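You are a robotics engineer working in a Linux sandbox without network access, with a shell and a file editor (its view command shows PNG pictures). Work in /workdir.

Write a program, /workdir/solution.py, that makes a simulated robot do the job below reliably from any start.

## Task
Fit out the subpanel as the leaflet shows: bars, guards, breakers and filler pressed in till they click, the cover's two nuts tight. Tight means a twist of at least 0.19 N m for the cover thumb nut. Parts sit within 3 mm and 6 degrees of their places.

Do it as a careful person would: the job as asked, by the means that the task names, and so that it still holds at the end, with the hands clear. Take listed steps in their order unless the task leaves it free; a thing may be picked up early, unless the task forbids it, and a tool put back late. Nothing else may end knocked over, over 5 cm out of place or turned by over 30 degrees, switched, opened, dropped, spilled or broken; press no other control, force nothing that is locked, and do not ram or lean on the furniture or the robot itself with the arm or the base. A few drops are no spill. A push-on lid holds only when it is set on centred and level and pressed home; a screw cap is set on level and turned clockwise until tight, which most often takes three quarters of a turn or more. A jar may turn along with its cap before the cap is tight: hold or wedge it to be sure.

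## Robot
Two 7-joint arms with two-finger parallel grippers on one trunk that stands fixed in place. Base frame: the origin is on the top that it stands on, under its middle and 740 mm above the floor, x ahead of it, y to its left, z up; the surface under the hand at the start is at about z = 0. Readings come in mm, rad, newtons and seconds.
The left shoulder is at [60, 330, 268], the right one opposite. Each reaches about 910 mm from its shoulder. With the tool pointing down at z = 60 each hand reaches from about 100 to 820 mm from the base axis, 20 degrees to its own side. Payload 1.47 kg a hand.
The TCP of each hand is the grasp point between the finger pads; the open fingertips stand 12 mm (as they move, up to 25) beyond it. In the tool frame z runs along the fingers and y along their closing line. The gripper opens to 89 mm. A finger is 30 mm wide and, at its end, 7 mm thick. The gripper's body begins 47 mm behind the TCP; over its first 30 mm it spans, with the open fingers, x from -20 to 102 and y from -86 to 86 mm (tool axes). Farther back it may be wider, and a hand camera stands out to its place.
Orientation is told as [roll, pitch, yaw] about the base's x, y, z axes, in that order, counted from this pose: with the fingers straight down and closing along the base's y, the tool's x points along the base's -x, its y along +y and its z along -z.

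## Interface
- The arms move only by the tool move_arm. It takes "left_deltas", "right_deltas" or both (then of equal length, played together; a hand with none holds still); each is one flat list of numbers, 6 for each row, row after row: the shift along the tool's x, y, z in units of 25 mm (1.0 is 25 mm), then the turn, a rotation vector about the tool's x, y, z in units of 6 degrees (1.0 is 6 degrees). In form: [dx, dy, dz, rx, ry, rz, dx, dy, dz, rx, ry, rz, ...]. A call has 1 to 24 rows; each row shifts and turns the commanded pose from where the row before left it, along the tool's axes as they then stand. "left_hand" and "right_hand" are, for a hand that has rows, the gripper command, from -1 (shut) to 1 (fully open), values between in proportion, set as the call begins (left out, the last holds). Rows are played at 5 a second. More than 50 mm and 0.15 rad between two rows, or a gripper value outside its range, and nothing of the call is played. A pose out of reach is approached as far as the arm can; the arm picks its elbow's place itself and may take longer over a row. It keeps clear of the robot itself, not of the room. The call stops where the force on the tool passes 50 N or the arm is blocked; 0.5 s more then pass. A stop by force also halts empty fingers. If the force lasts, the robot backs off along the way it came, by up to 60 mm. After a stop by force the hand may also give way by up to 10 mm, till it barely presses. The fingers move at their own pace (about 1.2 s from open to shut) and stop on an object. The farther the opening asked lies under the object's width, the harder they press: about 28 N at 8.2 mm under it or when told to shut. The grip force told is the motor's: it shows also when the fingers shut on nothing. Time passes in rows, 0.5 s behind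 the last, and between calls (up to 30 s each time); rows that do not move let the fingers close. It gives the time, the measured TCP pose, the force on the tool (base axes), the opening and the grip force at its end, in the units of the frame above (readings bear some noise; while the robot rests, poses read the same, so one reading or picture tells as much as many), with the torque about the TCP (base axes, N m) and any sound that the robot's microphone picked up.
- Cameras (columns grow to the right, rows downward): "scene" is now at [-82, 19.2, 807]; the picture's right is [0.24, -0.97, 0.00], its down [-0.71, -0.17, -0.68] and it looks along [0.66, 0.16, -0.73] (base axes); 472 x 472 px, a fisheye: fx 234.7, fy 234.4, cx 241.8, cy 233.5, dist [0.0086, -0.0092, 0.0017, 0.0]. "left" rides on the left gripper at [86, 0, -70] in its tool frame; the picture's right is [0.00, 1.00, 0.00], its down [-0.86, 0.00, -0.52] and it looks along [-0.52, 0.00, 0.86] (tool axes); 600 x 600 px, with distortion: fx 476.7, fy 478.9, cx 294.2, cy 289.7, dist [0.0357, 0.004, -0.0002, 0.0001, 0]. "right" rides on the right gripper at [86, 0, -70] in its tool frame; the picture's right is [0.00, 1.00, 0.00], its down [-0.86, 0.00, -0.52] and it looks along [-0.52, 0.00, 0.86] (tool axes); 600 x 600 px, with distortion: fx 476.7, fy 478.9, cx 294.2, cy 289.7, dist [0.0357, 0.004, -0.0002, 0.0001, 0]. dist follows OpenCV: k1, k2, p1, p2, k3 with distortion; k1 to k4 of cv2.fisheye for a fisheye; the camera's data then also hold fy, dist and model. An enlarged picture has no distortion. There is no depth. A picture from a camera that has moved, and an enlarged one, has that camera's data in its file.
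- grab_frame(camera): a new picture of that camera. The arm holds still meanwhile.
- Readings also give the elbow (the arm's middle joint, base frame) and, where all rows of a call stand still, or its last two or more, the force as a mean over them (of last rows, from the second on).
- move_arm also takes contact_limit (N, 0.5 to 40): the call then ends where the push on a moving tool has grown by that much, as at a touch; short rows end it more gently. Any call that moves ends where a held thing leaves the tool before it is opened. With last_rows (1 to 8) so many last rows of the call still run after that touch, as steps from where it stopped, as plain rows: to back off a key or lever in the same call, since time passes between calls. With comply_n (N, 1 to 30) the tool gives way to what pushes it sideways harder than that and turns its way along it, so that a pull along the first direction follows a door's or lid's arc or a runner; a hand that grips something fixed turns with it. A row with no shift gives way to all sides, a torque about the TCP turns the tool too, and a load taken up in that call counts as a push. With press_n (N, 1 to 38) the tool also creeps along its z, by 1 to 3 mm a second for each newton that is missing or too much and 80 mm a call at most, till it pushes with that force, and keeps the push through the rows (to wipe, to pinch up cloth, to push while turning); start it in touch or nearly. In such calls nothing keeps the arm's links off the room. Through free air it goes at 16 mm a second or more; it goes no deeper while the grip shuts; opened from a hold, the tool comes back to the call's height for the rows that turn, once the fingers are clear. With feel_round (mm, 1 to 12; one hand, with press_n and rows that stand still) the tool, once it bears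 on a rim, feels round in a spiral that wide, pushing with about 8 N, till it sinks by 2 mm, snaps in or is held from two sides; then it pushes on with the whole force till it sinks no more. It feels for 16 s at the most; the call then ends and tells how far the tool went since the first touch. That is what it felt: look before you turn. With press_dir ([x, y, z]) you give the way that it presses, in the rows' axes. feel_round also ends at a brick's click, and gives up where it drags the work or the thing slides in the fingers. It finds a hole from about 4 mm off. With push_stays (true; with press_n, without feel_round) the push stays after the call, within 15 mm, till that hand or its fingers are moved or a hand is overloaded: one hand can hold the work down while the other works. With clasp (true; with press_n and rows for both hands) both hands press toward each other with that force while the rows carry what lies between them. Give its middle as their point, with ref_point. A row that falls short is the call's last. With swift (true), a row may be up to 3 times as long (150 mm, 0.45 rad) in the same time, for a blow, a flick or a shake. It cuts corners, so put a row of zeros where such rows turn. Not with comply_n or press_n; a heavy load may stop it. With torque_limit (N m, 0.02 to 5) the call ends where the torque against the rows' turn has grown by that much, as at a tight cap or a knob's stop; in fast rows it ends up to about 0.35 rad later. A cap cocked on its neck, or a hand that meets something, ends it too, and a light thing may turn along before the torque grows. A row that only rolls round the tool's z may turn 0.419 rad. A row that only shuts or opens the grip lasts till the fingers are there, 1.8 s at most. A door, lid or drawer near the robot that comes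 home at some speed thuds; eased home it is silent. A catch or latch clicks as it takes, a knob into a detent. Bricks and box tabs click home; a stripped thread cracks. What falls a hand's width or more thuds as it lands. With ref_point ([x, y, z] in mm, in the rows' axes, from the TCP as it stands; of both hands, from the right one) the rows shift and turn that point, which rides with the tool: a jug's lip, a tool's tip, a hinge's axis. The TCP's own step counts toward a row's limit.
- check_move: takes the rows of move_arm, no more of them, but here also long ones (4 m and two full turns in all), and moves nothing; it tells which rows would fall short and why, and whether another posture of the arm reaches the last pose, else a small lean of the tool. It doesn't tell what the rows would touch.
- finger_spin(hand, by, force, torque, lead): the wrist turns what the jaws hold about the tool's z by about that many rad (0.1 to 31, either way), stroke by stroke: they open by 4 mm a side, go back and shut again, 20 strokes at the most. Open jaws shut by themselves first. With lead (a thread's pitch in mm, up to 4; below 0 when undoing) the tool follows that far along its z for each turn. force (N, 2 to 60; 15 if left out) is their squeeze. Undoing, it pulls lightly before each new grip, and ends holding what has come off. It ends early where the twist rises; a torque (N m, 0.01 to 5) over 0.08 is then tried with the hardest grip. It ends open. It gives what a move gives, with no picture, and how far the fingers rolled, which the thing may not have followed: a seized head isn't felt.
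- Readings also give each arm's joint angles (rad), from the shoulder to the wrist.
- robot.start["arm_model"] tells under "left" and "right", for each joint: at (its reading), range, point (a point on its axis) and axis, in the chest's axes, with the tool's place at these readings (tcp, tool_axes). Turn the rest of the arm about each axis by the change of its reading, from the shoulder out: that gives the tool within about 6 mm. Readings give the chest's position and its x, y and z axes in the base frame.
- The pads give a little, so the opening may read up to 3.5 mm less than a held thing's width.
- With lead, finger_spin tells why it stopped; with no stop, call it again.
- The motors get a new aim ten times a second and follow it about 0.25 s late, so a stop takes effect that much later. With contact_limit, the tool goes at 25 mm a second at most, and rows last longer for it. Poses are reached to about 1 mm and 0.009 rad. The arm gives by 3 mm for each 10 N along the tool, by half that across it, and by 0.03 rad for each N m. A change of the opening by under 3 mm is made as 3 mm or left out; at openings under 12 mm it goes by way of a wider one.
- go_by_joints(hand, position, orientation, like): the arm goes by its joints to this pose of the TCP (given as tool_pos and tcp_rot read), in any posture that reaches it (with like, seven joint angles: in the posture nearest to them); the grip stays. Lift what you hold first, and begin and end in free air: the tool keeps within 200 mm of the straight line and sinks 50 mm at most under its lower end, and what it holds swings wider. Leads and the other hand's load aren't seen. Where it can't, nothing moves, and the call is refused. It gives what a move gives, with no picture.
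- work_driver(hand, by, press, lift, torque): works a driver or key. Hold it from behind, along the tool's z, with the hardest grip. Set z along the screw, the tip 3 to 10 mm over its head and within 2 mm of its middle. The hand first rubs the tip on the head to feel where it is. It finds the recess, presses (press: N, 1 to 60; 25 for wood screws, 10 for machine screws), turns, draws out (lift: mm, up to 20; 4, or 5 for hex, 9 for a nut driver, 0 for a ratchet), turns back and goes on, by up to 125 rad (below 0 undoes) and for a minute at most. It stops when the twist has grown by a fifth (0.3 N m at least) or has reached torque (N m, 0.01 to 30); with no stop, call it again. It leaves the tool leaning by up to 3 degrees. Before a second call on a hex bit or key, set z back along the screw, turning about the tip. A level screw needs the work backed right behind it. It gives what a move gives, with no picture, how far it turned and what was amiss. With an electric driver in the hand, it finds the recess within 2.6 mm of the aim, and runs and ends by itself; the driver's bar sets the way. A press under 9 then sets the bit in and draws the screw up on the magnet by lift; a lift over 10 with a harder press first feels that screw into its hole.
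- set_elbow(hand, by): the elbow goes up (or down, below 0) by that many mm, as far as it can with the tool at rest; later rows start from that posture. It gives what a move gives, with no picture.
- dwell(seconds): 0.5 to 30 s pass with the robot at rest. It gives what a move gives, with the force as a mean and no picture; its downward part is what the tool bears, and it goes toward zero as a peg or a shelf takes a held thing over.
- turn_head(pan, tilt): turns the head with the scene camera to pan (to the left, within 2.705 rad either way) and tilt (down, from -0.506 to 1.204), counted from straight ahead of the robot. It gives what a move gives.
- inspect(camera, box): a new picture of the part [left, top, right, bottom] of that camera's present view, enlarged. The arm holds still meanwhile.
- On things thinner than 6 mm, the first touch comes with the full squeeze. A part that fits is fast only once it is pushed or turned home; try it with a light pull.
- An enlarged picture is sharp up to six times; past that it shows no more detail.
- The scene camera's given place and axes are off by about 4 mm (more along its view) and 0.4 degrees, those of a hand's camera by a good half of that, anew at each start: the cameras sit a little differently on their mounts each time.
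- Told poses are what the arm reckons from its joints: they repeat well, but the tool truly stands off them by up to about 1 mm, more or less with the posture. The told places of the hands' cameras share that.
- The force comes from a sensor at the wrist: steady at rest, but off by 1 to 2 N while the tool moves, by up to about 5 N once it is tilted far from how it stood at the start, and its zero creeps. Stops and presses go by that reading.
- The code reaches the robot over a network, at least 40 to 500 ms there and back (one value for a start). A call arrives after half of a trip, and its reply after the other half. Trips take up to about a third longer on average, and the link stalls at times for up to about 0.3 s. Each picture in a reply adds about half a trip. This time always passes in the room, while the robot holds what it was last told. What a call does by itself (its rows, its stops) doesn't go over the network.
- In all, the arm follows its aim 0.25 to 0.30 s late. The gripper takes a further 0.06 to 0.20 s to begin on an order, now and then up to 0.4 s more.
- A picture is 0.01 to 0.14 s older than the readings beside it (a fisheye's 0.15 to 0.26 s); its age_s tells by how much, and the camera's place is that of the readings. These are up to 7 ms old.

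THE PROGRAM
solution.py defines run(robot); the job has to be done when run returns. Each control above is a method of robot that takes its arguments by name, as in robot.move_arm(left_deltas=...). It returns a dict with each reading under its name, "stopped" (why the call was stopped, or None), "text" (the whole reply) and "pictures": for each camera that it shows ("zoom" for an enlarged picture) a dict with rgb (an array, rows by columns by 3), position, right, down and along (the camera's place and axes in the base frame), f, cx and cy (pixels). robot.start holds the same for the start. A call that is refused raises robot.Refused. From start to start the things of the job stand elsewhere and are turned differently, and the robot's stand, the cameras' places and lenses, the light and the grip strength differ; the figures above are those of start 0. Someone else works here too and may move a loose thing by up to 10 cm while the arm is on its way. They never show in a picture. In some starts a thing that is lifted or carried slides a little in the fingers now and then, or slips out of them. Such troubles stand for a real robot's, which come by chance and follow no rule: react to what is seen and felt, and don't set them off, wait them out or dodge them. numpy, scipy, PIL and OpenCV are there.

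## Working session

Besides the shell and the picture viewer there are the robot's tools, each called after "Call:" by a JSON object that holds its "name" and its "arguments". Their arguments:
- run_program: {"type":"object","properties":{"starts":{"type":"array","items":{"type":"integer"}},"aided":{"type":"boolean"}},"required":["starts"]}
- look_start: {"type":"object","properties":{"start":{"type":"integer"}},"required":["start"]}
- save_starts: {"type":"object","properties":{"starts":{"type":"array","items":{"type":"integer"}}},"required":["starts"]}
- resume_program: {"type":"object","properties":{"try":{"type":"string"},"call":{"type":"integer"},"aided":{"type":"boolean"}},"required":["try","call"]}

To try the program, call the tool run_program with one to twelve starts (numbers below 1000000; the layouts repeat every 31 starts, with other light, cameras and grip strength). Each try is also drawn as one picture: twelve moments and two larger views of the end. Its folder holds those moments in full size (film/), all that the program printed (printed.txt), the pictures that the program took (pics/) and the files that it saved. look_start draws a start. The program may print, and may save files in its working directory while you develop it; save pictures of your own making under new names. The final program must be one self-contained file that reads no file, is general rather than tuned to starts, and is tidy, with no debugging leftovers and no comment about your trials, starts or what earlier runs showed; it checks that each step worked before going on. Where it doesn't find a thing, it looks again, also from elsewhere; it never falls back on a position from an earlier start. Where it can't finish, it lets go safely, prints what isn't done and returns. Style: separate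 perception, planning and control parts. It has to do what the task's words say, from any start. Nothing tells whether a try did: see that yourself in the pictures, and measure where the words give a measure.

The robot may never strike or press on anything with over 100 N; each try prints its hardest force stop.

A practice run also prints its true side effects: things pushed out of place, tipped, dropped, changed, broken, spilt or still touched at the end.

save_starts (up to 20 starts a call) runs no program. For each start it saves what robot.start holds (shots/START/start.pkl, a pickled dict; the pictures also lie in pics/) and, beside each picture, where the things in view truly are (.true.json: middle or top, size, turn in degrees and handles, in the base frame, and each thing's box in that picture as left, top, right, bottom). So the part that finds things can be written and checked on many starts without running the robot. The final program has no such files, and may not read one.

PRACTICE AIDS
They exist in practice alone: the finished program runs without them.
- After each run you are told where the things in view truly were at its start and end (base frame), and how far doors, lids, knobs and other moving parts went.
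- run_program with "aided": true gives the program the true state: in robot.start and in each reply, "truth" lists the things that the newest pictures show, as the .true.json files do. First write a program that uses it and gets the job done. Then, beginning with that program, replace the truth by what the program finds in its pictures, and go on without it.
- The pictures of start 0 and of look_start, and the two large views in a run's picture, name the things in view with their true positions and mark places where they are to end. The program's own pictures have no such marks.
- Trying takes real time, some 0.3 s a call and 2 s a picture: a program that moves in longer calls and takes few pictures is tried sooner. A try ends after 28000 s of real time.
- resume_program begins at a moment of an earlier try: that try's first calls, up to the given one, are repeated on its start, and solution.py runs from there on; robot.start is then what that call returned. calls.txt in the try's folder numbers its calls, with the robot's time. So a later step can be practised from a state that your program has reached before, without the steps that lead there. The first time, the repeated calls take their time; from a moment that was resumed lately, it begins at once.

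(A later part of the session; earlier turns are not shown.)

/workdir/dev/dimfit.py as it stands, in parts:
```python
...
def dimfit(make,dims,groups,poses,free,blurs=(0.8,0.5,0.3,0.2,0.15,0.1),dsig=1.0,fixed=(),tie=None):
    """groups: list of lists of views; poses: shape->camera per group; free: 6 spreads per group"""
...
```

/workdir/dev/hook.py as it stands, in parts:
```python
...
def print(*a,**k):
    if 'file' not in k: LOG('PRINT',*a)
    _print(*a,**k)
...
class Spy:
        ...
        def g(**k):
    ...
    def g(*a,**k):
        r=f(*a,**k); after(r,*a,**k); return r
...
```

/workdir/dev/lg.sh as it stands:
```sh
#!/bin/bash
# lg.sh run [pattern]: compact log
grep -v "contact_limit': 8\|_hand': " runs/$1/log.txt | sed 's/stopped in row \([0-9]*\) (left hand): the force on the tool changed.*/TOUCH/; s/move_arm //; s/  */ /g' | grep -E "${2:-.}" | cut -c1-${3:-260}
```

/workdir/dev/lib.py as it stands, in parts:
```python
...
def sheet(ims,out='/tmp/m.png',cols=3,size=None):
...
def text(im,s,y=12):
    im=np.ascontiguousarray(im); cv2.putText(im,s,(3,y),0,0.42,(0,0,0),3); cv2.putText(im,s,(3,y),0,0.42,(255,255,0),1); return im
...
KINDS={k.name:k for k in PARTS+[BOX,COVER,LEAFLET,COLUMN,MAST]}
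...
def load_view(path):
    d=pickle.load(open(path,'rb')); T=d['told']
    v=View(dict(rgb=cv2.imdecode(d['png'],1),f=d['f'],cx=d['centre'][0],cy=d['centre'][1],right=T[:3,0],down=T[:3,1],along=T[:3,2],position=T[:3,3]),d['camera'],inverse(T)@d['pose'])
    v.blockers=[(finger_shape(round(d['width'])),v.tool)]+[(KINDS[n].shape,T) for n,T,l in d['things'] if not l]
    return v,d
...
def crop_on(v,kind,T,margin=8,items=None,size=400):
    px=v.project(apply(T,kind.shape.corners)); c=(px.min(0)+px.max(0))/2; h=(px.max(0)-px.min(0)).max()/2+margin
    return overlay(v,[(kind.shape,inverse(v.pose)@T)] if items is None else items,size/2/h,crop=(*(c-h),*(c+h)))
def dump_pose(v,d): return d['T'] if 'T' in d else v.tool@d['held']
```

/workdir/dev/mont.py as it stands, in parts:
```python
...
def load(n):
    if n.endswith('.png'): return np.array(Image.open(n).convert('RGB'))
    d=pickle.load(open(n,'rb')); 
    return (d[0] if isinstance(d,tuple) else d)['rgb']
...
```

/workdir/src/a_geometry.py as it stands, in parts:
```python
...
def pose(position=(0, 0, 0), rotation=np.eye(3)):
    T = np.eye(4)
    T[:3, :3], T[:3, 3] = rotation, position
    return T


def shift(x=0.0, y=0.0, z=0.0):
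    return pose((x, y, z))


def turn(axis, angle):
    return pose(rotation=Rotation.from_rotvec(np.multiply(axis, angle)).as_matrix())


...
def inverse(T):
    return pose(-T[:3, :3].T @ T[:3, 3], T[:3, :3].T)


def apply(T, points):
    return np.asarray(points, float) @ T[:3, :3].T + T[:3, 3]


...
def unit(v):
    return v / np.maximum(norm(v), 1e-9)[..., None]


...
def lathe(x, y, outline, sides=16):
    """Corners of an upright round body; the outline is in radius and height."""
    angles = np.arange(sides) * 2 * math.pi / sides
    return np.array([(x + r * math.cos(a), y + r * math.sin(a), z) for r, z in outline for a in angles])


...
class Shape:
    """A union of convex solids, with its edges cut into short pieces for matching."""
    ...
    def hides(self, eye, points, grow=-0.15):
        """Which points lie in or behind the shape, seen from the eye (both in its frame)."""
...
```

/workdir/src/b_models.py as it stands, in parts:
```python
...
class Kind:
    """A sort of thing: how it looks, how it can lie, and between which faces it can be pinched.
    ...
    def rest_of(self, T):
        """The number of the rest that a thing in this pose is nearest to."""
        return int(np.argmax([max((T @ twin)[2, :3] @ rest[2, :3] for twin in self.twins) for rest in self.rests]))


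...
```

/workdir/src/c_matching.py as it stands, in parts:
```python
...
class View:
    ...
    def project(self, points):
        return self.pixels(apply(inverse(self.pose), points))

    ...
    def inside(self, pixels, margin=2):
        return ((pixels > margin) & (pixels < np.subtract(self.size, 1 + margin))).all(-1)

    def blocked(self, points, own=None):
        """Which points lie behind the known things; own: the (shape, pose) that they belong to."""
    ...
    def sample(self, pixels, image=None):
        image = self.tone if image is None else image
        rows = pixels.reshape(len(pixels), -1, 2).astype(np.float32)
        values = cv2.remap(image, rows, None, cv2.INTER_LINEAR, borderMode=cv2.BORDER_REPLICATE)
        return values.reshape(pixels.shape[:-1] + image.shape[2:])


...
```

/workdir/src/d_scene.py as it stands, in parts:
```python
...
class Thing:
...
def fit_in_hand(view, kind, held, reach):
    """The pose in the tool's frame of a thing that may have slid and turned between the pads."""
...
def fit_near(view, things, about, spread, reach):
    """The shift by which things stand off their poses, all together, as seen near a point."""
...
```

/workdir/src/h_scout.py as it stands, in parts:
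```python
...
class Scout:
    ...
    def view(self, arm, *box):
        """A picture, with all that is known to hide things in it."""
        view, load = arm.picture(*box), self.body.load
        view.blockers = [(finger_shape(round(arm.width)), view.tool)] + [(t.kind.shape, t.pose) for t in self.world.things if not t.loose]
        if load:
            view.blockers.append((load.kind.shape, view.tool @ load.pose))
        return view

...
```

```bash
cd /workdir; export OMP_NUM_THREADS=1 OPENBLAS_NUM_THREADS=1; cat > /tmp/a.py <<'E'
import sys; sys.path.insert(0,'/workdir/dev')
from lib import *
FLIP=shift(z=16)@turn(X,math.pi)
def ripple(view,kind,T):
    count=round(kind.shape.high[0]/7); eye=apply(inverse(T),view.pose[:3,3]); found=[]
    for y,z in itertools.product((-3,0,3),(16.4,17)):
        line=np.array([(x,y,z) for x in np.arange(-7*count+0.25,7*count,0.5)]); pts=apply(T,line); px=view.project(pts)
        seen=view.inside(px)&~view.blocked(pts,(kind.shape,T))&~kind.shape.hides(eye,line*(1,1,0)+(0,0,17),-0.1)
        rows=view.sample(px).reshape(count,28,3)[seen.reshape(count,28).all(1)]
        if len(rows)>1:
            ramp=unit(np.arange(28)-13.5)[:,None]
            rows=rows-rows.mean(1,keepdims=True)-ramp*(rows*ramp).sum(1,keepdims=True)
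            found.append(((rows.sum(0)**2).sum()-(rows**2).sum())/(len(rows)*(len(rows)-1)*28))
    return math.sqrt(max(0,*found)) if found else None
ims=[]
for f in sorted(glob.glob('runs/*/k*.pkl')):
    d=pickle.load(open(f,'rb')); k=d.get('kind') or (d.get('found') or [0,''])[1]
    if 'bar' not in k or 'done' in f: continue
    v,d=load_view(f); kind=KINDS[k]
    if 'found' in d: T=d['found'][2]
    elif 'T' in d: T=fit_near(v,[Thing(kind,d['T'])],apply(d['T'],kind.middle),(3,3,.8,.003,.003,3/kind.radius),6)[0]@d['T']
    else: T=v.tool@fit_in_hand(v,kind,d['held'],6)[0]
    a,b=ripple(v,kind,T),ripple(v,kind,T@FLIP); s='%s %s'%tuple('-' if x is None else '%.3f'%x for x in (a,b))
    print(f,k,kind.rest_of(T),s)
    im=crop_on(v,kind,T,15,items=[],size=220); ims.append(text(text(im,f[5:-4]),s,26))
sheet(ims,cols=9,size=220)
E
python3 /tmp/a.py
```

```text
runs/016_start3/k0046_id.pkl neutral bar 1 - 0.000
runs/016_start3/k0047_id.pkl ground bar 1 - 0.153
runs/016_start3/k0073_id.pkl neutral bar 2 - 0.000
runs/016_start3/k0076_id.pkl neutral bar 2 - 0.000
runs/016_start3/k0079_id.pkl neutral bar 2 - 0.000
runs/016_start3/k0082_id.pkl neutral bar 2 - 0.000
runs/016_start3/k0085_id.pkl neutral bar 2 - 0.000
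runs/016_start3/k0088_id.pkl neutral bar 2 - 0.000
runs/016_start3/k0091_id.pkl neutral bar 2 - 0.000
runs/016_start3/k0094_id.pkl neutral bar 2 - 0.001
runs/016_start3/k0097_id.pkl neutral bar 2 - 0.000
runs/016_start3/k0100_id.pkl neutral bar 2 - 0.000
runs/019_start3/k0082_pre.pkl ground bar 1 0.000 0.174
runs/019_start3/k0090_hand.pkl ground bar 1 0.000 0.142
runs/019_start3/k0100_pre.pkl ground bar 1 0.000 0.099
runs/021_start3/k0083_pre.pkl ground bar 1 0.006 0.179
runs/021_start3/k0092_hand.pkl ground bar 1 0.000 0.047
runs/021_start3/k0103_pre.pkl ground bar 1 0.000 0.080
runs/021_start3/k0112_hand.pkl ground bar 2 - 0.058
runs/021_start3/k0124_pre.pkl ground bar 2 0.003 -
runs/021_start3/k0133_hand.pkl ground bar 0 0.008 -
runs/021_start3/k0145_pre.pkl ground bar 0 0.007 -
runs/021_start3/k0154_hand.pkl ground bar 0 0.015 -
runs/021_start96/k0092_pre.pkl neutral bar 1 0.094 0.007
runs/021_start96/k0101_hand.pkl neutral bar 2 0.126 0.008
runs/021_start96/k0116_pre.pkl neutral bar 2 0.070 -
runs/021_start96/k0127_hand.pkl neutral bar 2 0.134 -
runs/021_start96/k0138_pre.pkl neutral bar 2 0.164 -
runs/021_start96/k0148_hand.pkl neutral bar 0 0.176 -
runs/022_start3/k0081_pre.pkl ground bar 1 0.005 0.164
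runs/022_start3/k0091_hand.pkl ground bar 1 0.000 0.052
runs/022_start3/k0102_pre.pkl ground bar 1 0.003 0.073
runs/022_start3/k0111_hand.pkl ground bar 2 - 0.066
runs/022_start3/k0122_pre.pkl ground bar 2 0.003 -
runs/022_start3/k0130_hand.pkl ground bar 0 0.006 -
runs/022_start3/k0142_pre.pkl ground bar 0 0.004 -
runs/022_start3/k0151_hand.pkl ground bar 0 0.013 -
runs/022_start96/k0090_pre.pkl neutral bar 1 0.095 0.006
runs/022_start96/k0098_hand.pkl neutral bar 2 0.106 0.005
runs/022_start96/k0111_pre.pkl neutral bar 2 0.086 -
runs/022_start96/k0119_hand.pkl neutral bar 2 0.145 -
runs/022_start96/k0129_id.pkl neutral bar 2 - -
runs/022_start96/k0136_pre.pkl neutral bar 2 0.079 -
runs/022_start96/k0144_hand.pkl neutral bar 2 0.156 -
runs/022_start96/k0153_id.pkl neutral bar 2 - -
runs/022_start96/k0160_pre.pkl neutral bar 2 0.067 -
runs/022_start96/k0168_hand.pkl neutral bar 2 0.147 -
runs/022_start96/k0177_id.pkl neutral bar 2 - -
runs/022_start96/k0184_pre.pkl neutral bar 2 0.079 -
runs/022_start96/k0192_hand.pkl neutral bar 2 0.150 -
```

View /tmp/m.png

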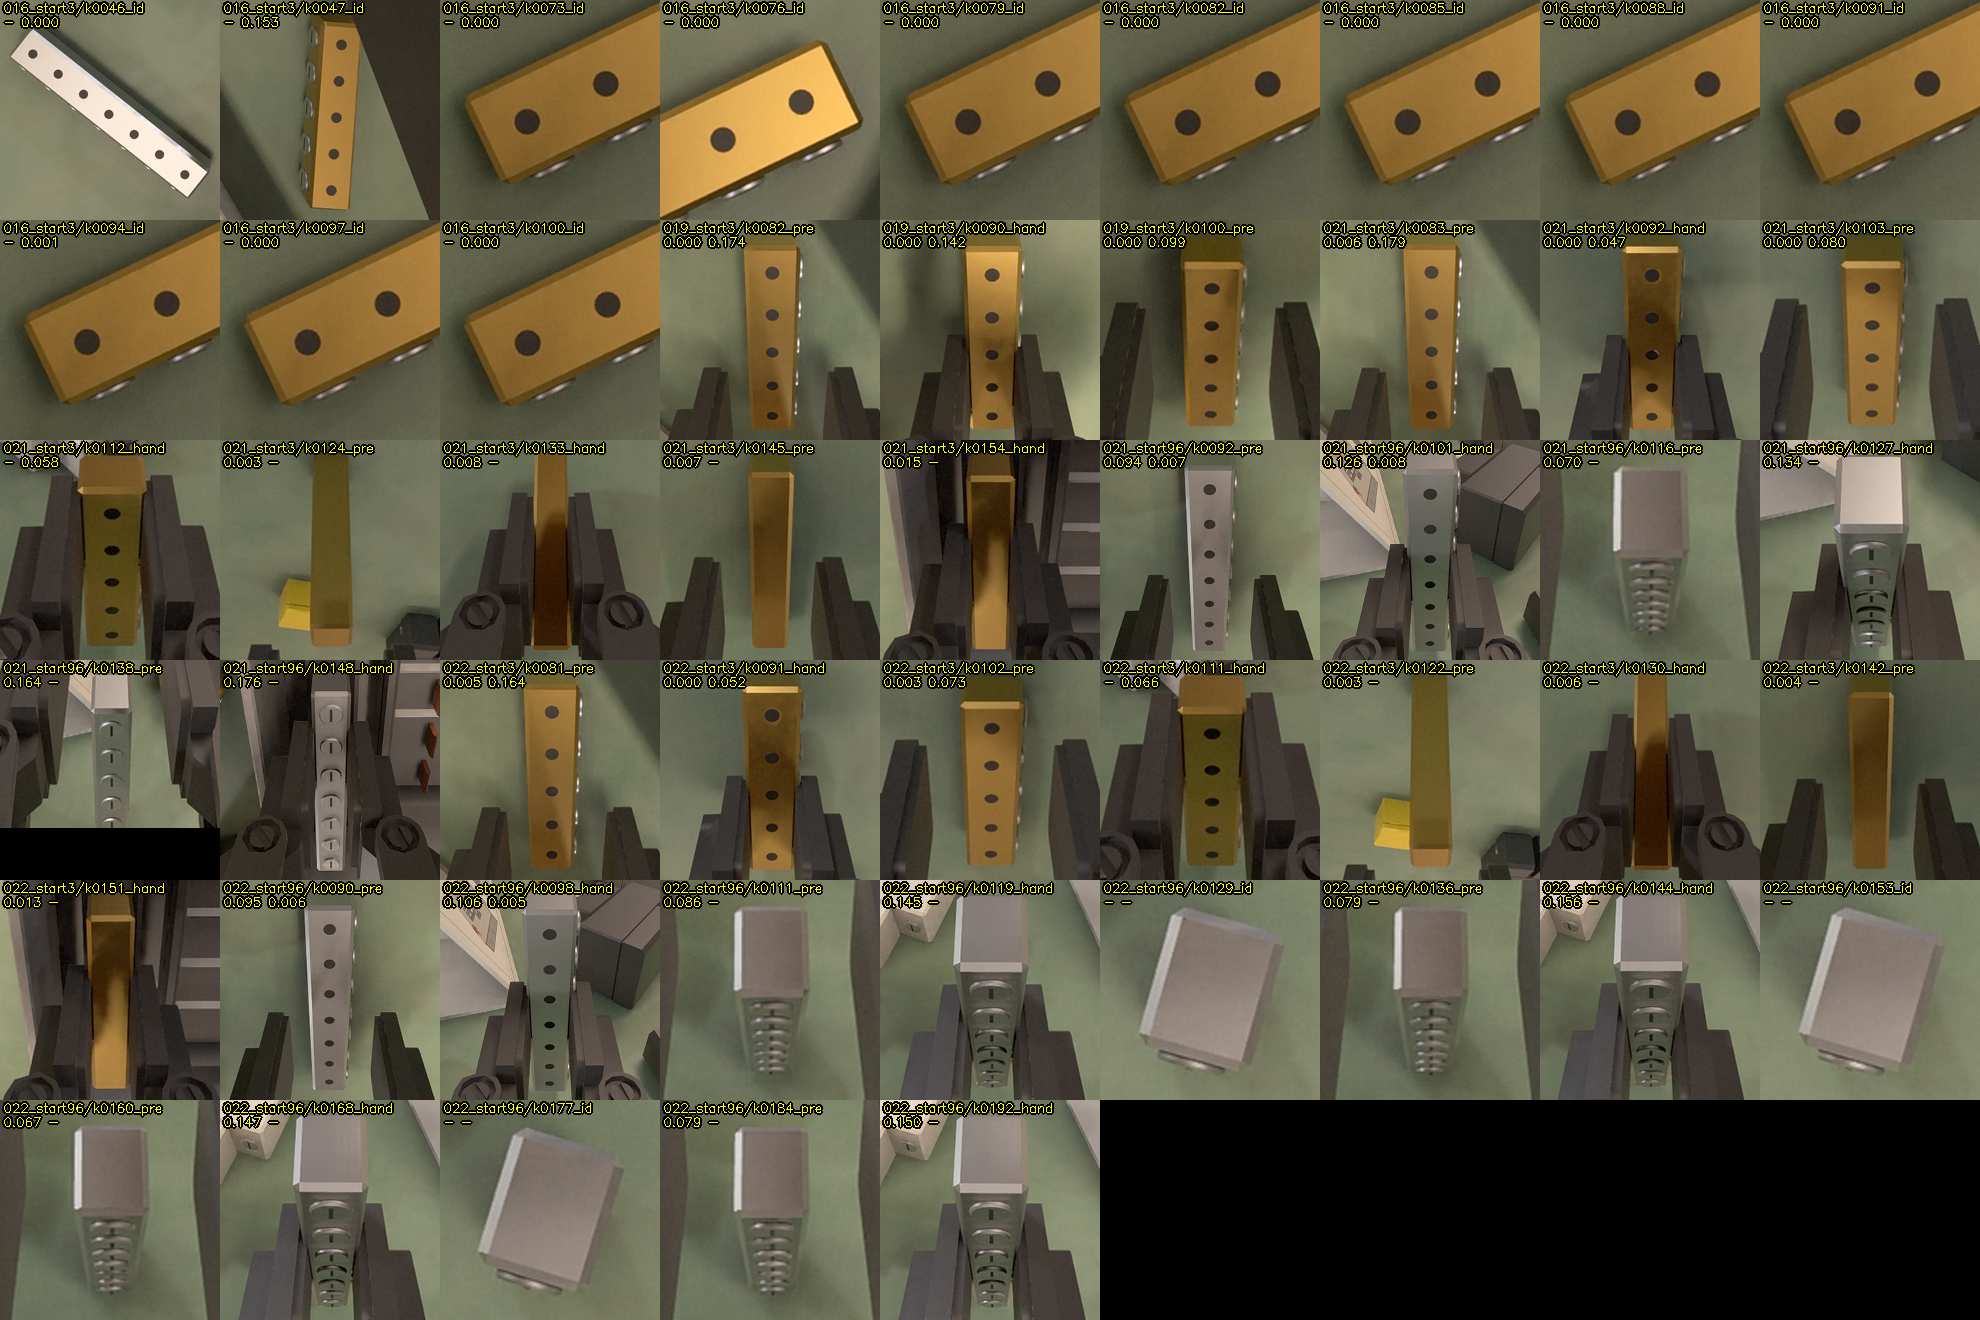

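```bash
cd /workdir; export OMP_NUM_THREADS=1 OPENBLAS_NUM_THREADS=1; cat > /tmp/a.py <<'E'
import sys; sys.path.insert(0,'/workdir/dev')
from lib import *
for f in sorted(glob.glob('runs/*/k*pre.pkl')):
    d=pickle.load(open(f,'rb')); k=d.get('kind')
    if 'breaker' not in k: continue
    v,d=load_view(f); kind=KINDS[k]; s=[]
    for T in (d['T'],d['T']@turn(Z,math.pi)):
        m=fit_near(v,[Thing(kind,T)],apply(T,kind.middle),(3,3,.8,.003,.003,3/kind.radius),6)[1]; s.append('%.2f/%.0f'%(m.support,m.seen))
    print(f,k,kind.rest_of(d['T']),*s)
E
python3 /tmp/a.py; dev/lg.sh 022_start65 'nut|finger_spin|roll|TOUCH' 900 | tail -32 | sed 's/left_joint.*chest axes[^|]*|//' | cut -c1-420
```

```text
runs/019_start34/k0092_pre.pkl main breaker 1 0.81/164 0.73/165
runs/019_start34/k0113_pre.pkl main breaker 0 0.81/159 0.68/162
runs/019_start34/k0136_pre.pkl blue breaker 1 0.77/132 0.73/132
runs/019_start34/k0156_pre.pkl blue breaker 0 0.79/131 0.71/134
runs/019_start34/k0181_pre.pkl blue breaker 1 0.78/153 0.71/154
runs/019_start34/k0201_pre.pkl blue breaker 1 0.81/134 0.75/135
runs/021_start127/k0091_pre.pkl red breaker 1 0.72/70 0.69/69
runs/021_start127/k0111_pre.pkl red breaker 1 0.74/120 0.66/120
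runs/021_start127/k0133_pre.pkl red breaker 0 0.60/127 0.52/130
runs/021_start34/k0092_pre.pkl main breaker 1 0.82/163 0.73/164
runs/021_start34/k0114_pre.pkl main breaker 0 0.73/159 0.59/167
runs/021_start34/k0138_pre.pkl blue breaker 1 0.74/138 0.70/138
runs/021_start34/k0162_pre.pkl blue breaker 1 0.77/132 0.73/132
runs/021_start34/k0183_pre.pkl blue breaker 0 0.79/132 0.71/134
runs/021_start34/k0207_pre.pkl ground fault breaker 1 0.83/132 0.79/132
runs/021_start34/k0231_pre.pkl ground fault breaker 1 0.82/132 0.78/132
runs/021_start34/k0251_pre.pkl ground fault breaker 0 0.70/154 0.63/155
runs/022_start34/k0090_pre.pkl main breaker 1 0.83/164 0.74/165
runs/022_start34/k0111_pre.pkl main breaker 0 0.73/159 0.59/162
runs/022_start34/k0138_pre.pkl blue breaker 1 0.76/138 0.72/138
runs/022_start34/k0160_pre.pkl blue breaker 0 0.78/132 0.70/134
runs/022_start34/k0203_pre.pkl ground fault breaker 1 0.85/132 0.80/132
runs/022_start34/k0224_pre.pkl ground fault breaker 0 0.69/154 0.60/155
[132 102s 349] STEP far nut
[134 102s 355] MOVE nut left from [360. 316. 7.] r0 final lean 0>0 w 22/36 to [ 385.73 -155.77 70. ]
[139 113s 383] pregrasp nut [ 0.15 0.67 0.02 -0. -0. -0. ] sup 0.45 seen 20
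[148 126s 431] in hand nut [ 1.51 0.29 -2.14 0.04 -4.97 0. ] sup 0.60 seen 20 [0.75 0.15 0.84]
[150 130s 445] l {'contact_limit': 4} p [ 386. -153.2 104.1] F [-0.1 0. 0.9] M [-0.01 0.01 -0.01] w 23.9 TOUCH
[150 130s 445] TOUCH [-0.15 -0.27 6.61] False
[151 194s 661] finger_spin l {'by': 25, 'force': 15, 'torque': 0.25, 'lead': 1.0} p [ 386.9 -154. 102.9] F [0.2 0.1 0.3] M [-0.01 0.03 0.01] w 36.4 {'fingers rolled': 18.326, 'strokes': 7} 
[151 194s 661] clock: 194.3 | left_tool_pos: [386.9, -154.0, 102.9] | left_tcp_rot: [-0.042, -0.077, -1.052] | left_ft_force: [0.2, 0.1, 0.3] | left_mean force: [0.35, 0.23, 0.24] | left_torque: [-0.01, 0.03, 0.01] | left_width: 36.4 | left_grip_force: 0.0 |  head pan, tilt: [0.38, 1.126] | fingers rolled: 18.326 | strokes: 7
[152 256s 876] finger_spin l {'by': 25, 'force': 15, 'torque': 0.25, 'lead': 1.0} p [ 386. -154.2 101.9] F [0.1 0.2 0.2] M [-0.02 0.01 0.01] w 34.4 {'fingers rolled': 15.708, 'strokes': 6} 
[152 256s 876] clock: 255.9 | left_tool_pos: [386.0, -154.2, 101.9] | left_tcp_rot: [-0.042, -0.07, -1.056] | left_ft_force: [0.1, 0.2, 0.2] | left_mean force: [0.06, 0.15, 0.29] | left_torque: [-0.02, 0.01, 0.01] | left_width: 34.4 | left_grip_force: 0.2 |  head pan, tilt: [0.38, 1.126] | fingers rolled: 15.708 | strokes: 6
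[153 291s 988] finger_spin l {'by': 25, 'force': 15, 'torque': 0.25, 'lead': 1.0} p [ 386. -153.6 101.9] F [ 0.2 -0.1 0.3] M [0.03 0.02 0.01] w 34.4 {'fingers rolled': 4.259, 'strokes': 4} the twist at the wrist rose to the torque asked for
[153 291s 988] clock: 290.8 | left_tool_pos: [386.0, -153.6, 101.9] | left_tcp_rot: [0.025, 0.078, 1.878] | left_ft_force: [0.2, -0.1, 0.3] | left_mean force: [0.07, 0.01, 0.44] | left_torque: [0.03, 0.02, 0.01] | left_width: 34.4 | left_grip_force: 0.1 |  head pan, tilt: [0.38, 1.126] | fingers rolled: 4.259 | strokes: 4 | stopped: the twist 
[157 295s 1001] SEATED far nut False [ 385.73 -155.77 77. ] cover thumb nut [386.0, -156.0, 77.0] 0 -162.0
[157 295s 1001] STEP near nut
[171 330s 1093] MOVE nut right from [246.25 310.46 7. ] r0 final lean 0>0 w 22/36 to [261.2 77.02 70. ]
[172 330s 1099] PRINT near nut: the robot refused a move: it found no way there; nothing moved
[172 330s 1099] STEP near nut
[178 347s 1153] identify 0.23 nut rest 0 [249.44 311.92]
[178 347s 1153] examined nut rest 0 [250.85 312.46 7. ] ('cover thumb nut', [250.0, 312.0, 7.0], 0)
[181 369s 1202] MOVE nut right from [250.85 312.46 7. ] r0 final lean 0>0 w 22/36 to [261.2 77.02 70. ]
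[186 379s 1227] PRINT near nut: the robot refused a move: it found no way there; nothing moved
[186 379s 1227] STEP near nut
[193 394s 1286] identify 0.27 nut rest 0 [250.93 312.7 ]
[193 394s 1286] examined nut rest 0 [251.05 312.47 7. ] ('cover thumb nut', [250.0, 312.0, 7.0], 0)
[196 416s 1341] MOVE nut right from [251.05 312.47 7. ] r0 final lean 0>0 w 22/36 to [261.2 77.02 70. ]
[201 424s 1364] PRINT near nut: the robot refused a move: it found no way there; nothing moved
[201 424s 1364] STEP near nut
[208 438s 1418] identify 0.27 nut rest 0 [250.74 312.7 ]
[208 438s 1418] examined nut rest 0 [249.32 313.09 7. ] ('cover thumb nut', [250.0, 312.0, 7.0], 0)
[211 458s 1460] MOVE nut right from [249.32 313.09 7. ] r0 final lean 0>0 w 22/36 to [261.2 77.02 70. ]
[215 465s 1478] PRINT near nut: the robot refused a move: it found no way there; nothing moved
[215 465s 1478] END {'go_by_joints': (49, 10.2), 'check_move': (20, 2.1), 'inspect': (24, 2.4), 'move_arm': (42, 5.7), 'finger_spin': (3, 181.0)} cpu 91
```

```bash
cd /workdir; export OMP_NUM_THREADS=1 OPENBLAS_NUM_THREADS=1; cat dev/dimfit.py; cat > /tmp/a.py <<'E'
import sys; sys.path.insert(0,'/workdir/dev')
from lib import *
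ims=[]
for f in sorted(glob.glob('runs/*/k*.pkl')):
    d=pickle.load(open(f,'rb')); k=d.get('kind') or (d.get('found') or [0,''])[1]
    if k!='nut' or 'done' in f: continue
    v,d=load_view(f); kind=KINDS[k]; T=d['found'][2] if 'found' in d else dump_pose(v,d)
    ims.append(text(crop_on(v,kind,T,15,items=[],size=300),f[5:]))
print(len(ims)); sheet(ims[:18],cols=6,size=300)
E
python3 /tmp/a.py
```

```text
from lib import *
from scipy.spatial import cKDTree
def dimfit(make,dims,groups,poses,free,blurs=(0.8,0.5,0.3,0.2,0.15,0.1),dsig=1.0,fixed=(),tie=None):
    """groups: list of lists of views; poses: shape->camera per group; free: 6 spreads per group"""
    names=[k for k in dims if k not in fixed]; d0=dict(dims); dims=dict(dims); poses=list(poses); G=len(groups); nd=len(names); acc=np.zeros((G,6))
    for blur in blurs:
        S=make(dims); tree=None; D=[]
        for k in names:
            S2=make(dict(dims,**{k:dims[k]+0.01})); j=cKDTree(S2.middle).query(S.middle)[1]; dd=(S2.middle[j]-S.middle)*100; dd[norm(dd)>10]=0; D.append(dd)
        D=np.array(D); E=[]
        for g,vs in enumerate(groups):
            for v in vs:
                T=poses[g]; e=Edges(v,S,T,4*blur+1)
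                if not len(e.at): continue
                J3=np.stack([e.moved(T@pose(a*0.01))*100 for a in np.eye(3)],1)
                J=np.zeros((len(e.at),nd+6*G)); J[:,:nd]=np.einsum('knc,nc->nk',D[:,e.index],J3)
                for i,a in enumerate(np.eye(6)*1e-4): J[:,nd+6*g+i]=e.moved(T@nudge(a))*1e4
                E.append((e,J))
        pr=np.concatenate([np.full(nd,dsig),np.tile(free,G)]); cur=np.concatenate([[dims[k]-d0[k] for k in names],acc.ravel()])
        step=np.zeros(len(pr))
        for _ in range(10):
            N=np.diag(1/pr**2); b=-cur/pr**2
            for e,J in E:
                like=e.likeness(J@step,blur); like*=(e.weight/(like.sum(1)+0.1)/(0.1**2+e.pixel**2)*0.1)[:,None]
                N+=J.T@(J*like.sum(1)[:,None]); b=b+J.T@(like*e.offset).sum(1)
            step=np.linalg.solve(N,b)
        for i,k in enumerate(names): dims[k]+=step[i]
        for g in range(G): poses[g]=poses[g]@nudge(step[nd+6*g:nd+6*g+6]); acc[g]+=step[nd+6*g:nd+6*g+6]
        sup=sum(e.weight@e.likeness(J@step,0.15).max(1) for e,J in E)/sum(e.weight.sum() for e,J in E)
    sd=np.sqrt(np.diag(np.linalg.inv(N)))
    print('support %.2f'%sup,' '.join(f'{k}={dims[k]:.2f}({sd[i]:.2f})' for i,k in enumerate(names)))
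    return dims,poses,acc
23
```

View /tmp/m.png

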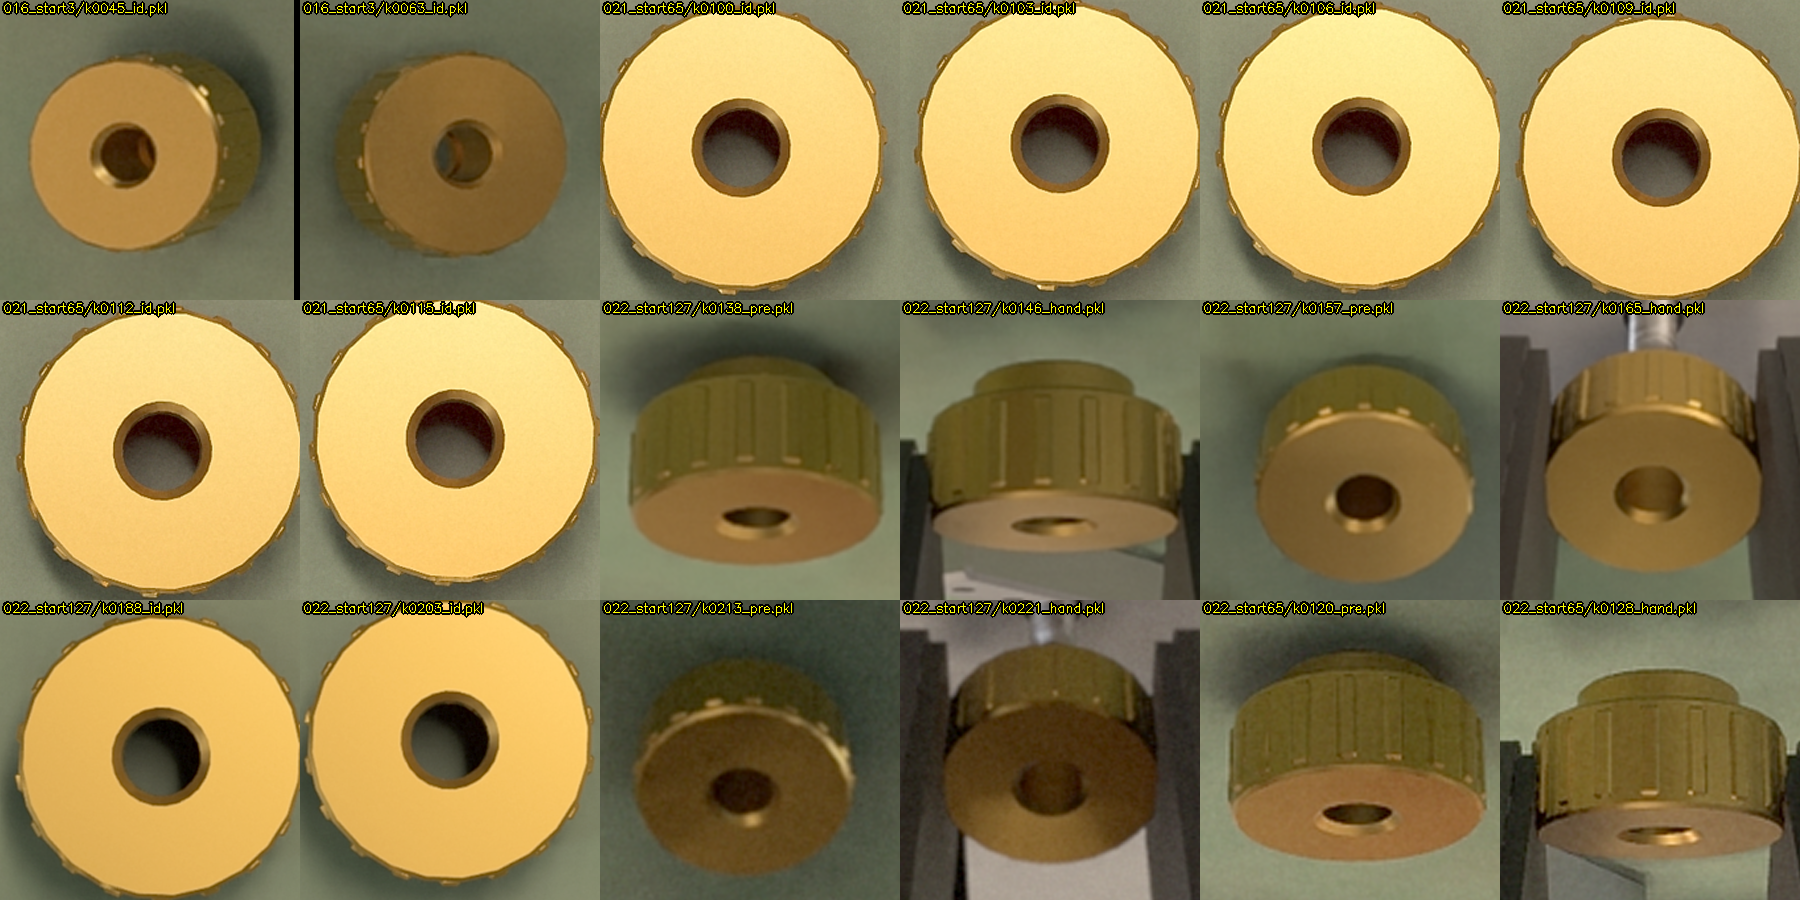

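```bash
cd /workdir; export OMP_NUM_THREADS=1 OPENBLAS_NUM_THREADS=1; cat > /tmp/a.py <<'E'
import sys; sys.path.insert(0,'/workdir/dev')
from dimfit import *
def make(d):
    rings=[(lathe(0,0,[(d['bore'],14)],10),Z)]
    marks=[(r[k-1],r[k],n) for r,n in rings for k in range(10)]
    return Shape([lathe(0,0,[(d['r'],d['h']),(d['r'],14-d['bev']),(d['r']-d['bev'],14)],24),lathe(0,0,[(d['c'],0),(d['c'],d['h'])],20)],5,marks)
groups=[];poses=[]
for f in sorted(glob.glob('runs/022*/k*.pkl')):
    d=pickle.load(open(f,'rb'))
    if d.get('kind')!='nut' or 'done' in f: continue
    v,d=load_view(f); T=dump_pose(v,d); v.blockers=v.blockers[:1]
    k=Kind('n',[('brass',s) for s in make(dict(r=11,h=4,c=7.2,bev=.6,bore=3.8)).solids])
    T=fit_near(v,[Thing(k,T)],T[:3,3],(3,3,.8,.003,.003,1e-4),5)[0]@T
    groups.append([v]); poses.append(inverse(v.pose)@T)
dims,poses,acc=dimfit(make,dict(r=11,h=4,c=7.2,bev=.6,bore=3.8),groups,poses,[1,1,.7,.01,.01,1e-4],blurs=(.5,.3,.2,.15,.1)); print(acc)
S=make(dims); k=Kind('n',[('brass',s) for s in S.solids])
sheet([crop_on(g[0],k,g[0].pose@T,10,items=[(S,T)],size=330) for g,T in zip(groups,poses)],cols=5,size=330)
E
python3 /tmp/a.py
```

```text
support 0.64 r=12.02(0.12) h=4.59(0.25) c=7.35(0.48) bev=-0.12(0.13) bore=3.80(1.00)
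[[ 0.02 -0.43  0.1   0.    0.   -0.  ]
 [ 0.03 -0.17 -0.06 -0.   -0.    0.  ]
 [ 0.36 -0.51  0.2   0.    0.   -0.  ]
 [ 0.19 -0.48  0.17  0.    0.    0.  ]
 [-1.06 -0.2  -0.04 -0.   -0.    0.  ]
 [ 0.2  -0.37  0.09  0.    0.    0.  ]
 [ 0.04 -0.41  0.1   0.    0.   -0.  ]
 [ 0.05  0.05  0.02 -0.    0.   -0.  ]
 [ 0.4  -0.91  0.39  0.    0.    0.  ]
 [-0.21 -0.53  0.28  0.   -0.    0.  ]]
```

View /tmp/m.png

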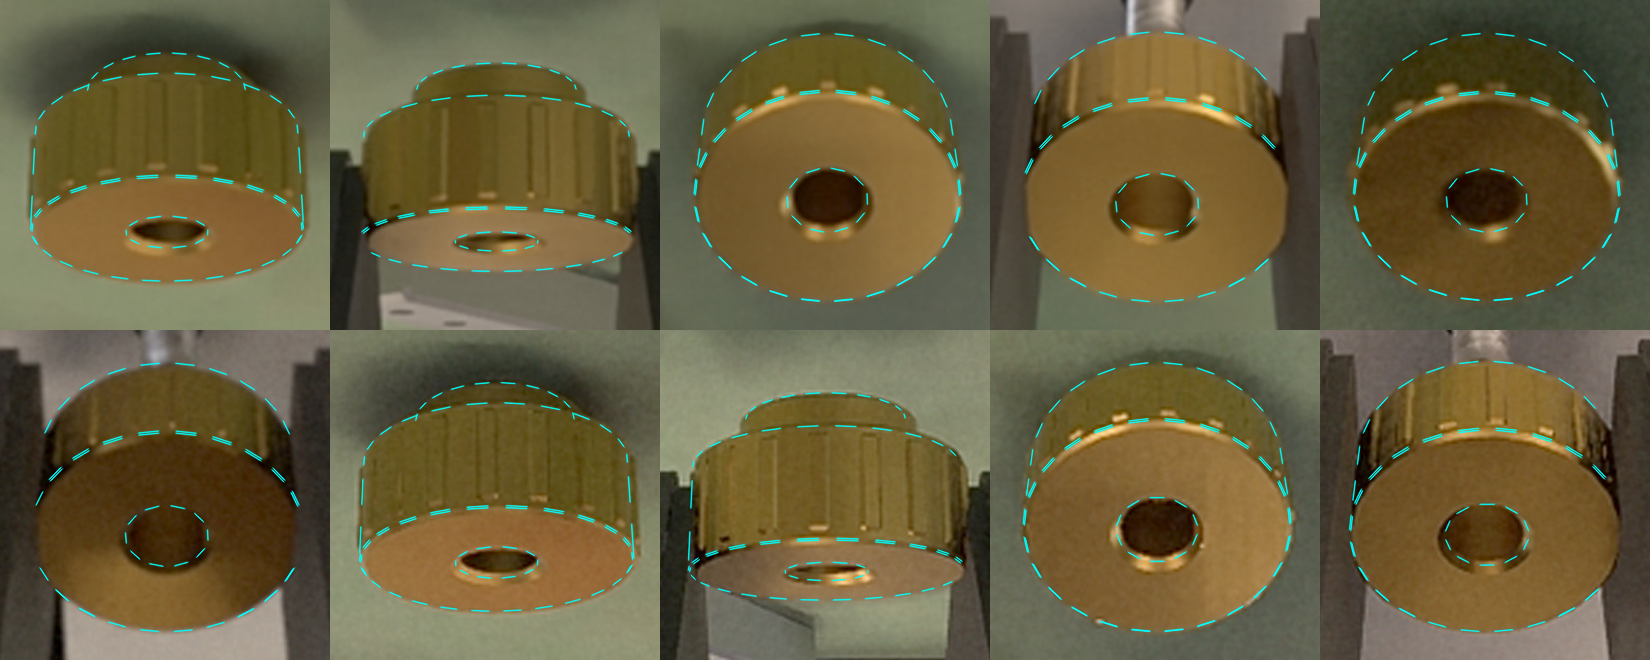

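```bash
cd /workdir; grep -h "REFUSED" runs/02*/log.txt | sed 's/array//g; s/  */ /g' | cut -c1-300; grep -h " check " runs/02*/log.txt | cut -c1-250 | head -20; grep -h "END" runs/02*/log.txt; python3 - <<'E'
import pickle
d=pickle.load(open('/workdir/runs/016_start3/s0073.pkl','rb')); print(d['start']['arm_model']['left']); 
for t in d['things']: print(t[0],t[1][:3,3].round())
E
```

```text
[143 136s 330] REFUSED go_by_joints it found no way there; nothing moved
[212 269s 641] REFUSED go_by_joints it found no way there; nothing moved
[94 45s 203] REFUSED go_by_joints it found no way there; nothing moved
[182 356s 1204] REFUSED go_by_joints it found no way there; nothing moved {'position': ([246.25, 310.46, 118.46]), 'like': ([ 1.29, 0.8 , 0. , 1.19, -0. , 1.15, -0.46])} [([ 0.57, 0.25, 0.02, 1.6 , -0.01, 1.08, -0.34])]
[196 403s 1346] REFUSED go_by_joints it found no way there; nothing moved {'position': ([250.51, 311.38, 158.46]), 'like': ([ 1.28, 0.78, 0. , 1.11, -0. , 1.25, 0.85])} [([ 0.55, 0. , 0.74, 2. , -0. , 1. , 0.84])]
[172 330s 1099] REFUSED go_by_joints it found no way there; nothing moved {'position': ([246.25, 310.46, 98.46]), 'like': ([ 1.29, 0.82, 0. , 1.22, -0. , 1.11, -0.46])} [([ 0.67, -0.03, 0.01, 2.01, 0.01, 1.16, 0.67])]
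[186 379s 1227] REFUSED go_by_joints it found no way there; nothing moved {'position': ([250.85, 312.46, 138.46]), 'like': ([ 1.28, 0.8 , 0. , 1.14, -0. , 1.21, 1.37])} [([ 0.81, -0. , 0.47, 2. , 0. , 1. , 1.37])]
[201 424s 1364] REFUSED go_by_joints it found no way there; nothing moved {'position': ([251.05, 312.47, 138.46]), 'like': ([ 1.28, 0.8 , 0. , 1.14, -0. , 1.21, 0.85])} [([ 0.59, 0. , 0.69, 2. , -0. , 1. , 0.85])]
[215 465s 1478] REFUSED go_by_joints it found no way there; nothing moved {'position': ([249.32, 313.09, 138.46]), 'like': ([ 1.28, 0.8 , 0. , 1.13, -0. , 1.21, 0.24])} [([ 0.56, 0.25, 0.03, 1.57, -0.01, 1.11, 0.18])]
[116 88s 297] REFUSED go_by_joints it found no way there; nothing moved {'position': ([594.89, 359.76, 184.26]), 'like': ([-0.08, 0.01, 0.01, 2.44, -0.16, 0.09, -0.53])} [([-0.03, 0.02, 0.02, 2.88, -0.33, -0.82, 0.08])]
[141 130s 447] REFUSED go_by_joints it found no way there; nothing moved {'position': ([595.22, 364.23, 184.78]), 'like': ([-0.07, 0.01, -0.01, 2.44, -0.19, 0.09, -0.51])} [([-0.01, 0.03, -0.01, 2.88, -0.36, -0.83, 0.1 ])]
[165 171s 588] REFUSED go_by_joints it found no way there; nothing moved {'position': ([505.19, 460.44, 95.05]), 'like': ([-0.22, 0.06, 0. , 2.6 , 0.53, 0.06, -1.08])} [([-0.06, 0.02, 0.01, 2.88, -0.41, -0.82, 0.11])]
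[189 212s 730] REFUSED go_by_joints it found no way there; nothing moved {'position': ([592.95, 403.42, 185.51]), 'like': ([-0.15, 0.02, -0.01, 2.43, -0.23, 0.09, -0.47])} [([-0.06, 0.02, -0.02, 2.87, -0.46, -0.82, 0.12])]
[175 184s 427]   check right hand would fall short: row 5, 6, 7, 8, 9, 10, 11 (row 5: the arm would meet the robot's body; short by 58.0 mm and 0.157 rad; another posture of the arm reaches the last pose)
[106 71s 195]   check left hand would fall short: row 6, 7 (row 6: joint 7 at its end (1 is at the shoulder); short by 6.0 mm and 0.349 rad; another posture of the arm reaches the last pose)
[246 328s 793]   check left hand would fall short: row 4, 5, 6 (row 4: joint 7 at its end (1 is at the shoulder); short by 56.0 mm and 0.332 rad; another posture of the arm reaches the last pose)
[77 17s 55]   check left hand would fall short: row 3, 4, 5 (row 3: joint 2, 7 at its end (1 is at the shoulder); short by 51.0 mm and 0.227 rad; another posture of the arm reaches the last pose)
[78 17s 56]   check left hand would fall short: row 3, 4 (row 3: joint 7 at its end (1 is at the shoulder); short by 24.0 mm and 0.14 rad; another posture of the arm reaches the last pose)
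[203 239s 559] END {'go_by_joints': (34, 6.5), 'check_move': (20, 0.9), 'inspect': (19, 1.7), 'move_arm': (57, 4.3)} cpu 36
[161 169s 375] END {'go_by_joints': (18, 5.6), 'check_move': (16, 1.9), 'move_arm': (46, 4.3), 'inspect': (8, 2.1)} cpu 28
[267 371s 894] END {'go_by_joints': (43, 6.1), 'check_move': (30, 2.2), 'inspect': (24, 2.0), 'move_arm': (95, 4.8)} cpu 56
[115 177s 462] END {'go_by_joints': (18, 11.1), 'check_move': (3, 0.8), 'inspect': (17, 2.3), 'move_arm': (3, 5.0)} cpu 149
[174 174s 427] END {'go_by_joints': (27, 6.1), 'check_move': (16, 0.9), 'inspect': (12, 1.7), 'move_arm': (46, 4.2)} cpu 31
[256 666s 2239] END {'go_by_joints': (54, 10.3), 'check_move': (27, 1.5), 'inspect': (28, 2.7), 'move_arm': (66, 5.9), 'finger_spin': (6, 181.9)} cpu 84
[231 332s 1103] END {'go_by_joints': (41, 10.7), 'check_move': (20, 2.7), 'move_arm': (78, 6.3), 'inspect': (19, 2.9)} cpu 57
[244 306s 1072] END {'go_by_joints': (29, 10.0), 'check_move': (24, 2.0), 'inspect': (21, 3.1), 'move_arm': (97, 6.5)} cpu 35
[215 465s 1478] END {'go_by_joints': (49, 10.2), 'check_move': (20, 2.1), 'inspect': (24, 2.4), 'move_arm': (42, 5.7), 'finger_spin': (3, 181.0)} cpu 91
[237 275s 964] END {'go_by_joints': (25, 9.3), 'check_move': (20, 2.6), 'inspect': (25, 2.8), 'move_arm': (90, 6.0)} cpu 60
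{'at': [1.25315, -0.63774, -0.79604, 2.10766, -0.44017, 1.51739, -2.55062], 'range': [[-3.05433, 3.05433], [-2.02458, 2.05949], [-3.05433, 3.05433], [-0.05236, 3.15905], [-3.05433, 3.05433], [-1.65806, 3.10669], [-3.05433, 3.05433]], 'point': [[60.0, 330.0, 0.0], [60.0, 330.0, 0.0], [5.5, 495.7, 235.4], [50.4, 479.4, 257.3], [355.9, 314.2, 309.2], [355.9, 314.2, 309.2], [419.0, 271.9, 212.2]], 'axis': [[0.0, 0.0, -1.0], [0.95, 0.3124, 0.0], [0.186, -0.5656, -0.8035], [0.4852, 0.7639, -0.4254], [-0.8293, 0.5563, 0.053], [0.557, 0.8305, 0.0], [-0.0004, 0.0002, 1.0]], 'slides': [False, False, False, False, False, False, False], 'tcp': [419.1, 271.8, 62.4], 'tool_axes': [[-1.0, -0.0001, -0.0004], [-0.0001, 1.0, -0.0002], [0.0004, -0.0002, -1.0]]}
arm's foot [ 60. 330.   0.]
arm's foot [  60. -330.    0.]
mast [0. 0. 0.]
box [329. -40.   0.]
leaflet [635. -29.   0.]
cover [ 286. -368.    0.]
ground fault breaker [656. 267.  12.]
main breaker [442. 193.  25.]
blue breaker [480. 283.  12.]
red breaker [270. 411.  12.]
guard [486. 387.   0.]
nut [246. 310.   0.]
neutral bar [340. 188.   6.]
ground bar [469.  31.   6.]
red breaker [435. -99.  12.]
blue breaker [ 64. 175.  12.]
guard [181.  19.   0.]
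nut [190. 283.   0.]
filler [141. 120.   0.]
```

```bash
cd /workdir; cat runs/022_start34/calls.txt | sed -n '74,135p' | cut -c1-150
```

```text
74 144.9 s move_arm
75 145.1 s inspect
76 146.4 s move_arm
77 148.4 s move_arm
78 149.8 s move_arm
79 151.2 s move_arm
80 152.1 s check_move
81 152.4 s check_move
82 154.3 s move_arm
83 157.9 s go_by_joints
84 158.2 s check_move
85 159.4 s move_arm
86 160.5 s move_arm
87 160.7 s inspect
88 162.0 s move_arm
89 163.6 s move_arm
90 165.2 s move_arm
91 167.5 s move_arm
92 169.3 s go_by_joints
93 169.7 s check_move
94 171.5 s move_arm
95 171.8 s inspect
96 173.4 s move_arm
97 174.4 s move_arm
98 175.3 s move_arm
99 181.2 s move_arm
100 183.9 s move_arm
101 185.2 s move_arm
102 185.5 s inspect
103 187.2 s move_arm
104 188.2 s move_arm
105 189.3 s move_arm
106 194.9 s move_arm
107 196.2 s move_arm
108 198.8 s move_arm
109 200.1 s move_arm
110 200.4 s inspect
111 202.0 s move_arm
112 203.0 s move_arm
113 204.1 s move_arm
114 209.7 s move_arm
115 211.2 s move_arm
116 212.7 s move_arm
117 214.1 s move_arm
118 215.3 s move_arm
119 217.2 s move_arm
120 218.6 s move_arm
121 219.8 s move_arm
122 220.1 s inspect
123 223.3 s check_move
124 223.5 s check_move
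125 230.2 s go_by_joints
126 232.2 s go_by_joints
127 234.2 s go_by_joints
128 234.4 s check_move
129 239.4 s move_arm
130 239.7 s inspect
131 240.9 s move_arm
132 242.9 s move_arm
133 244.5 s move_arm
134 247.4 s move_arm
135 249.3 s go_by_joints
```

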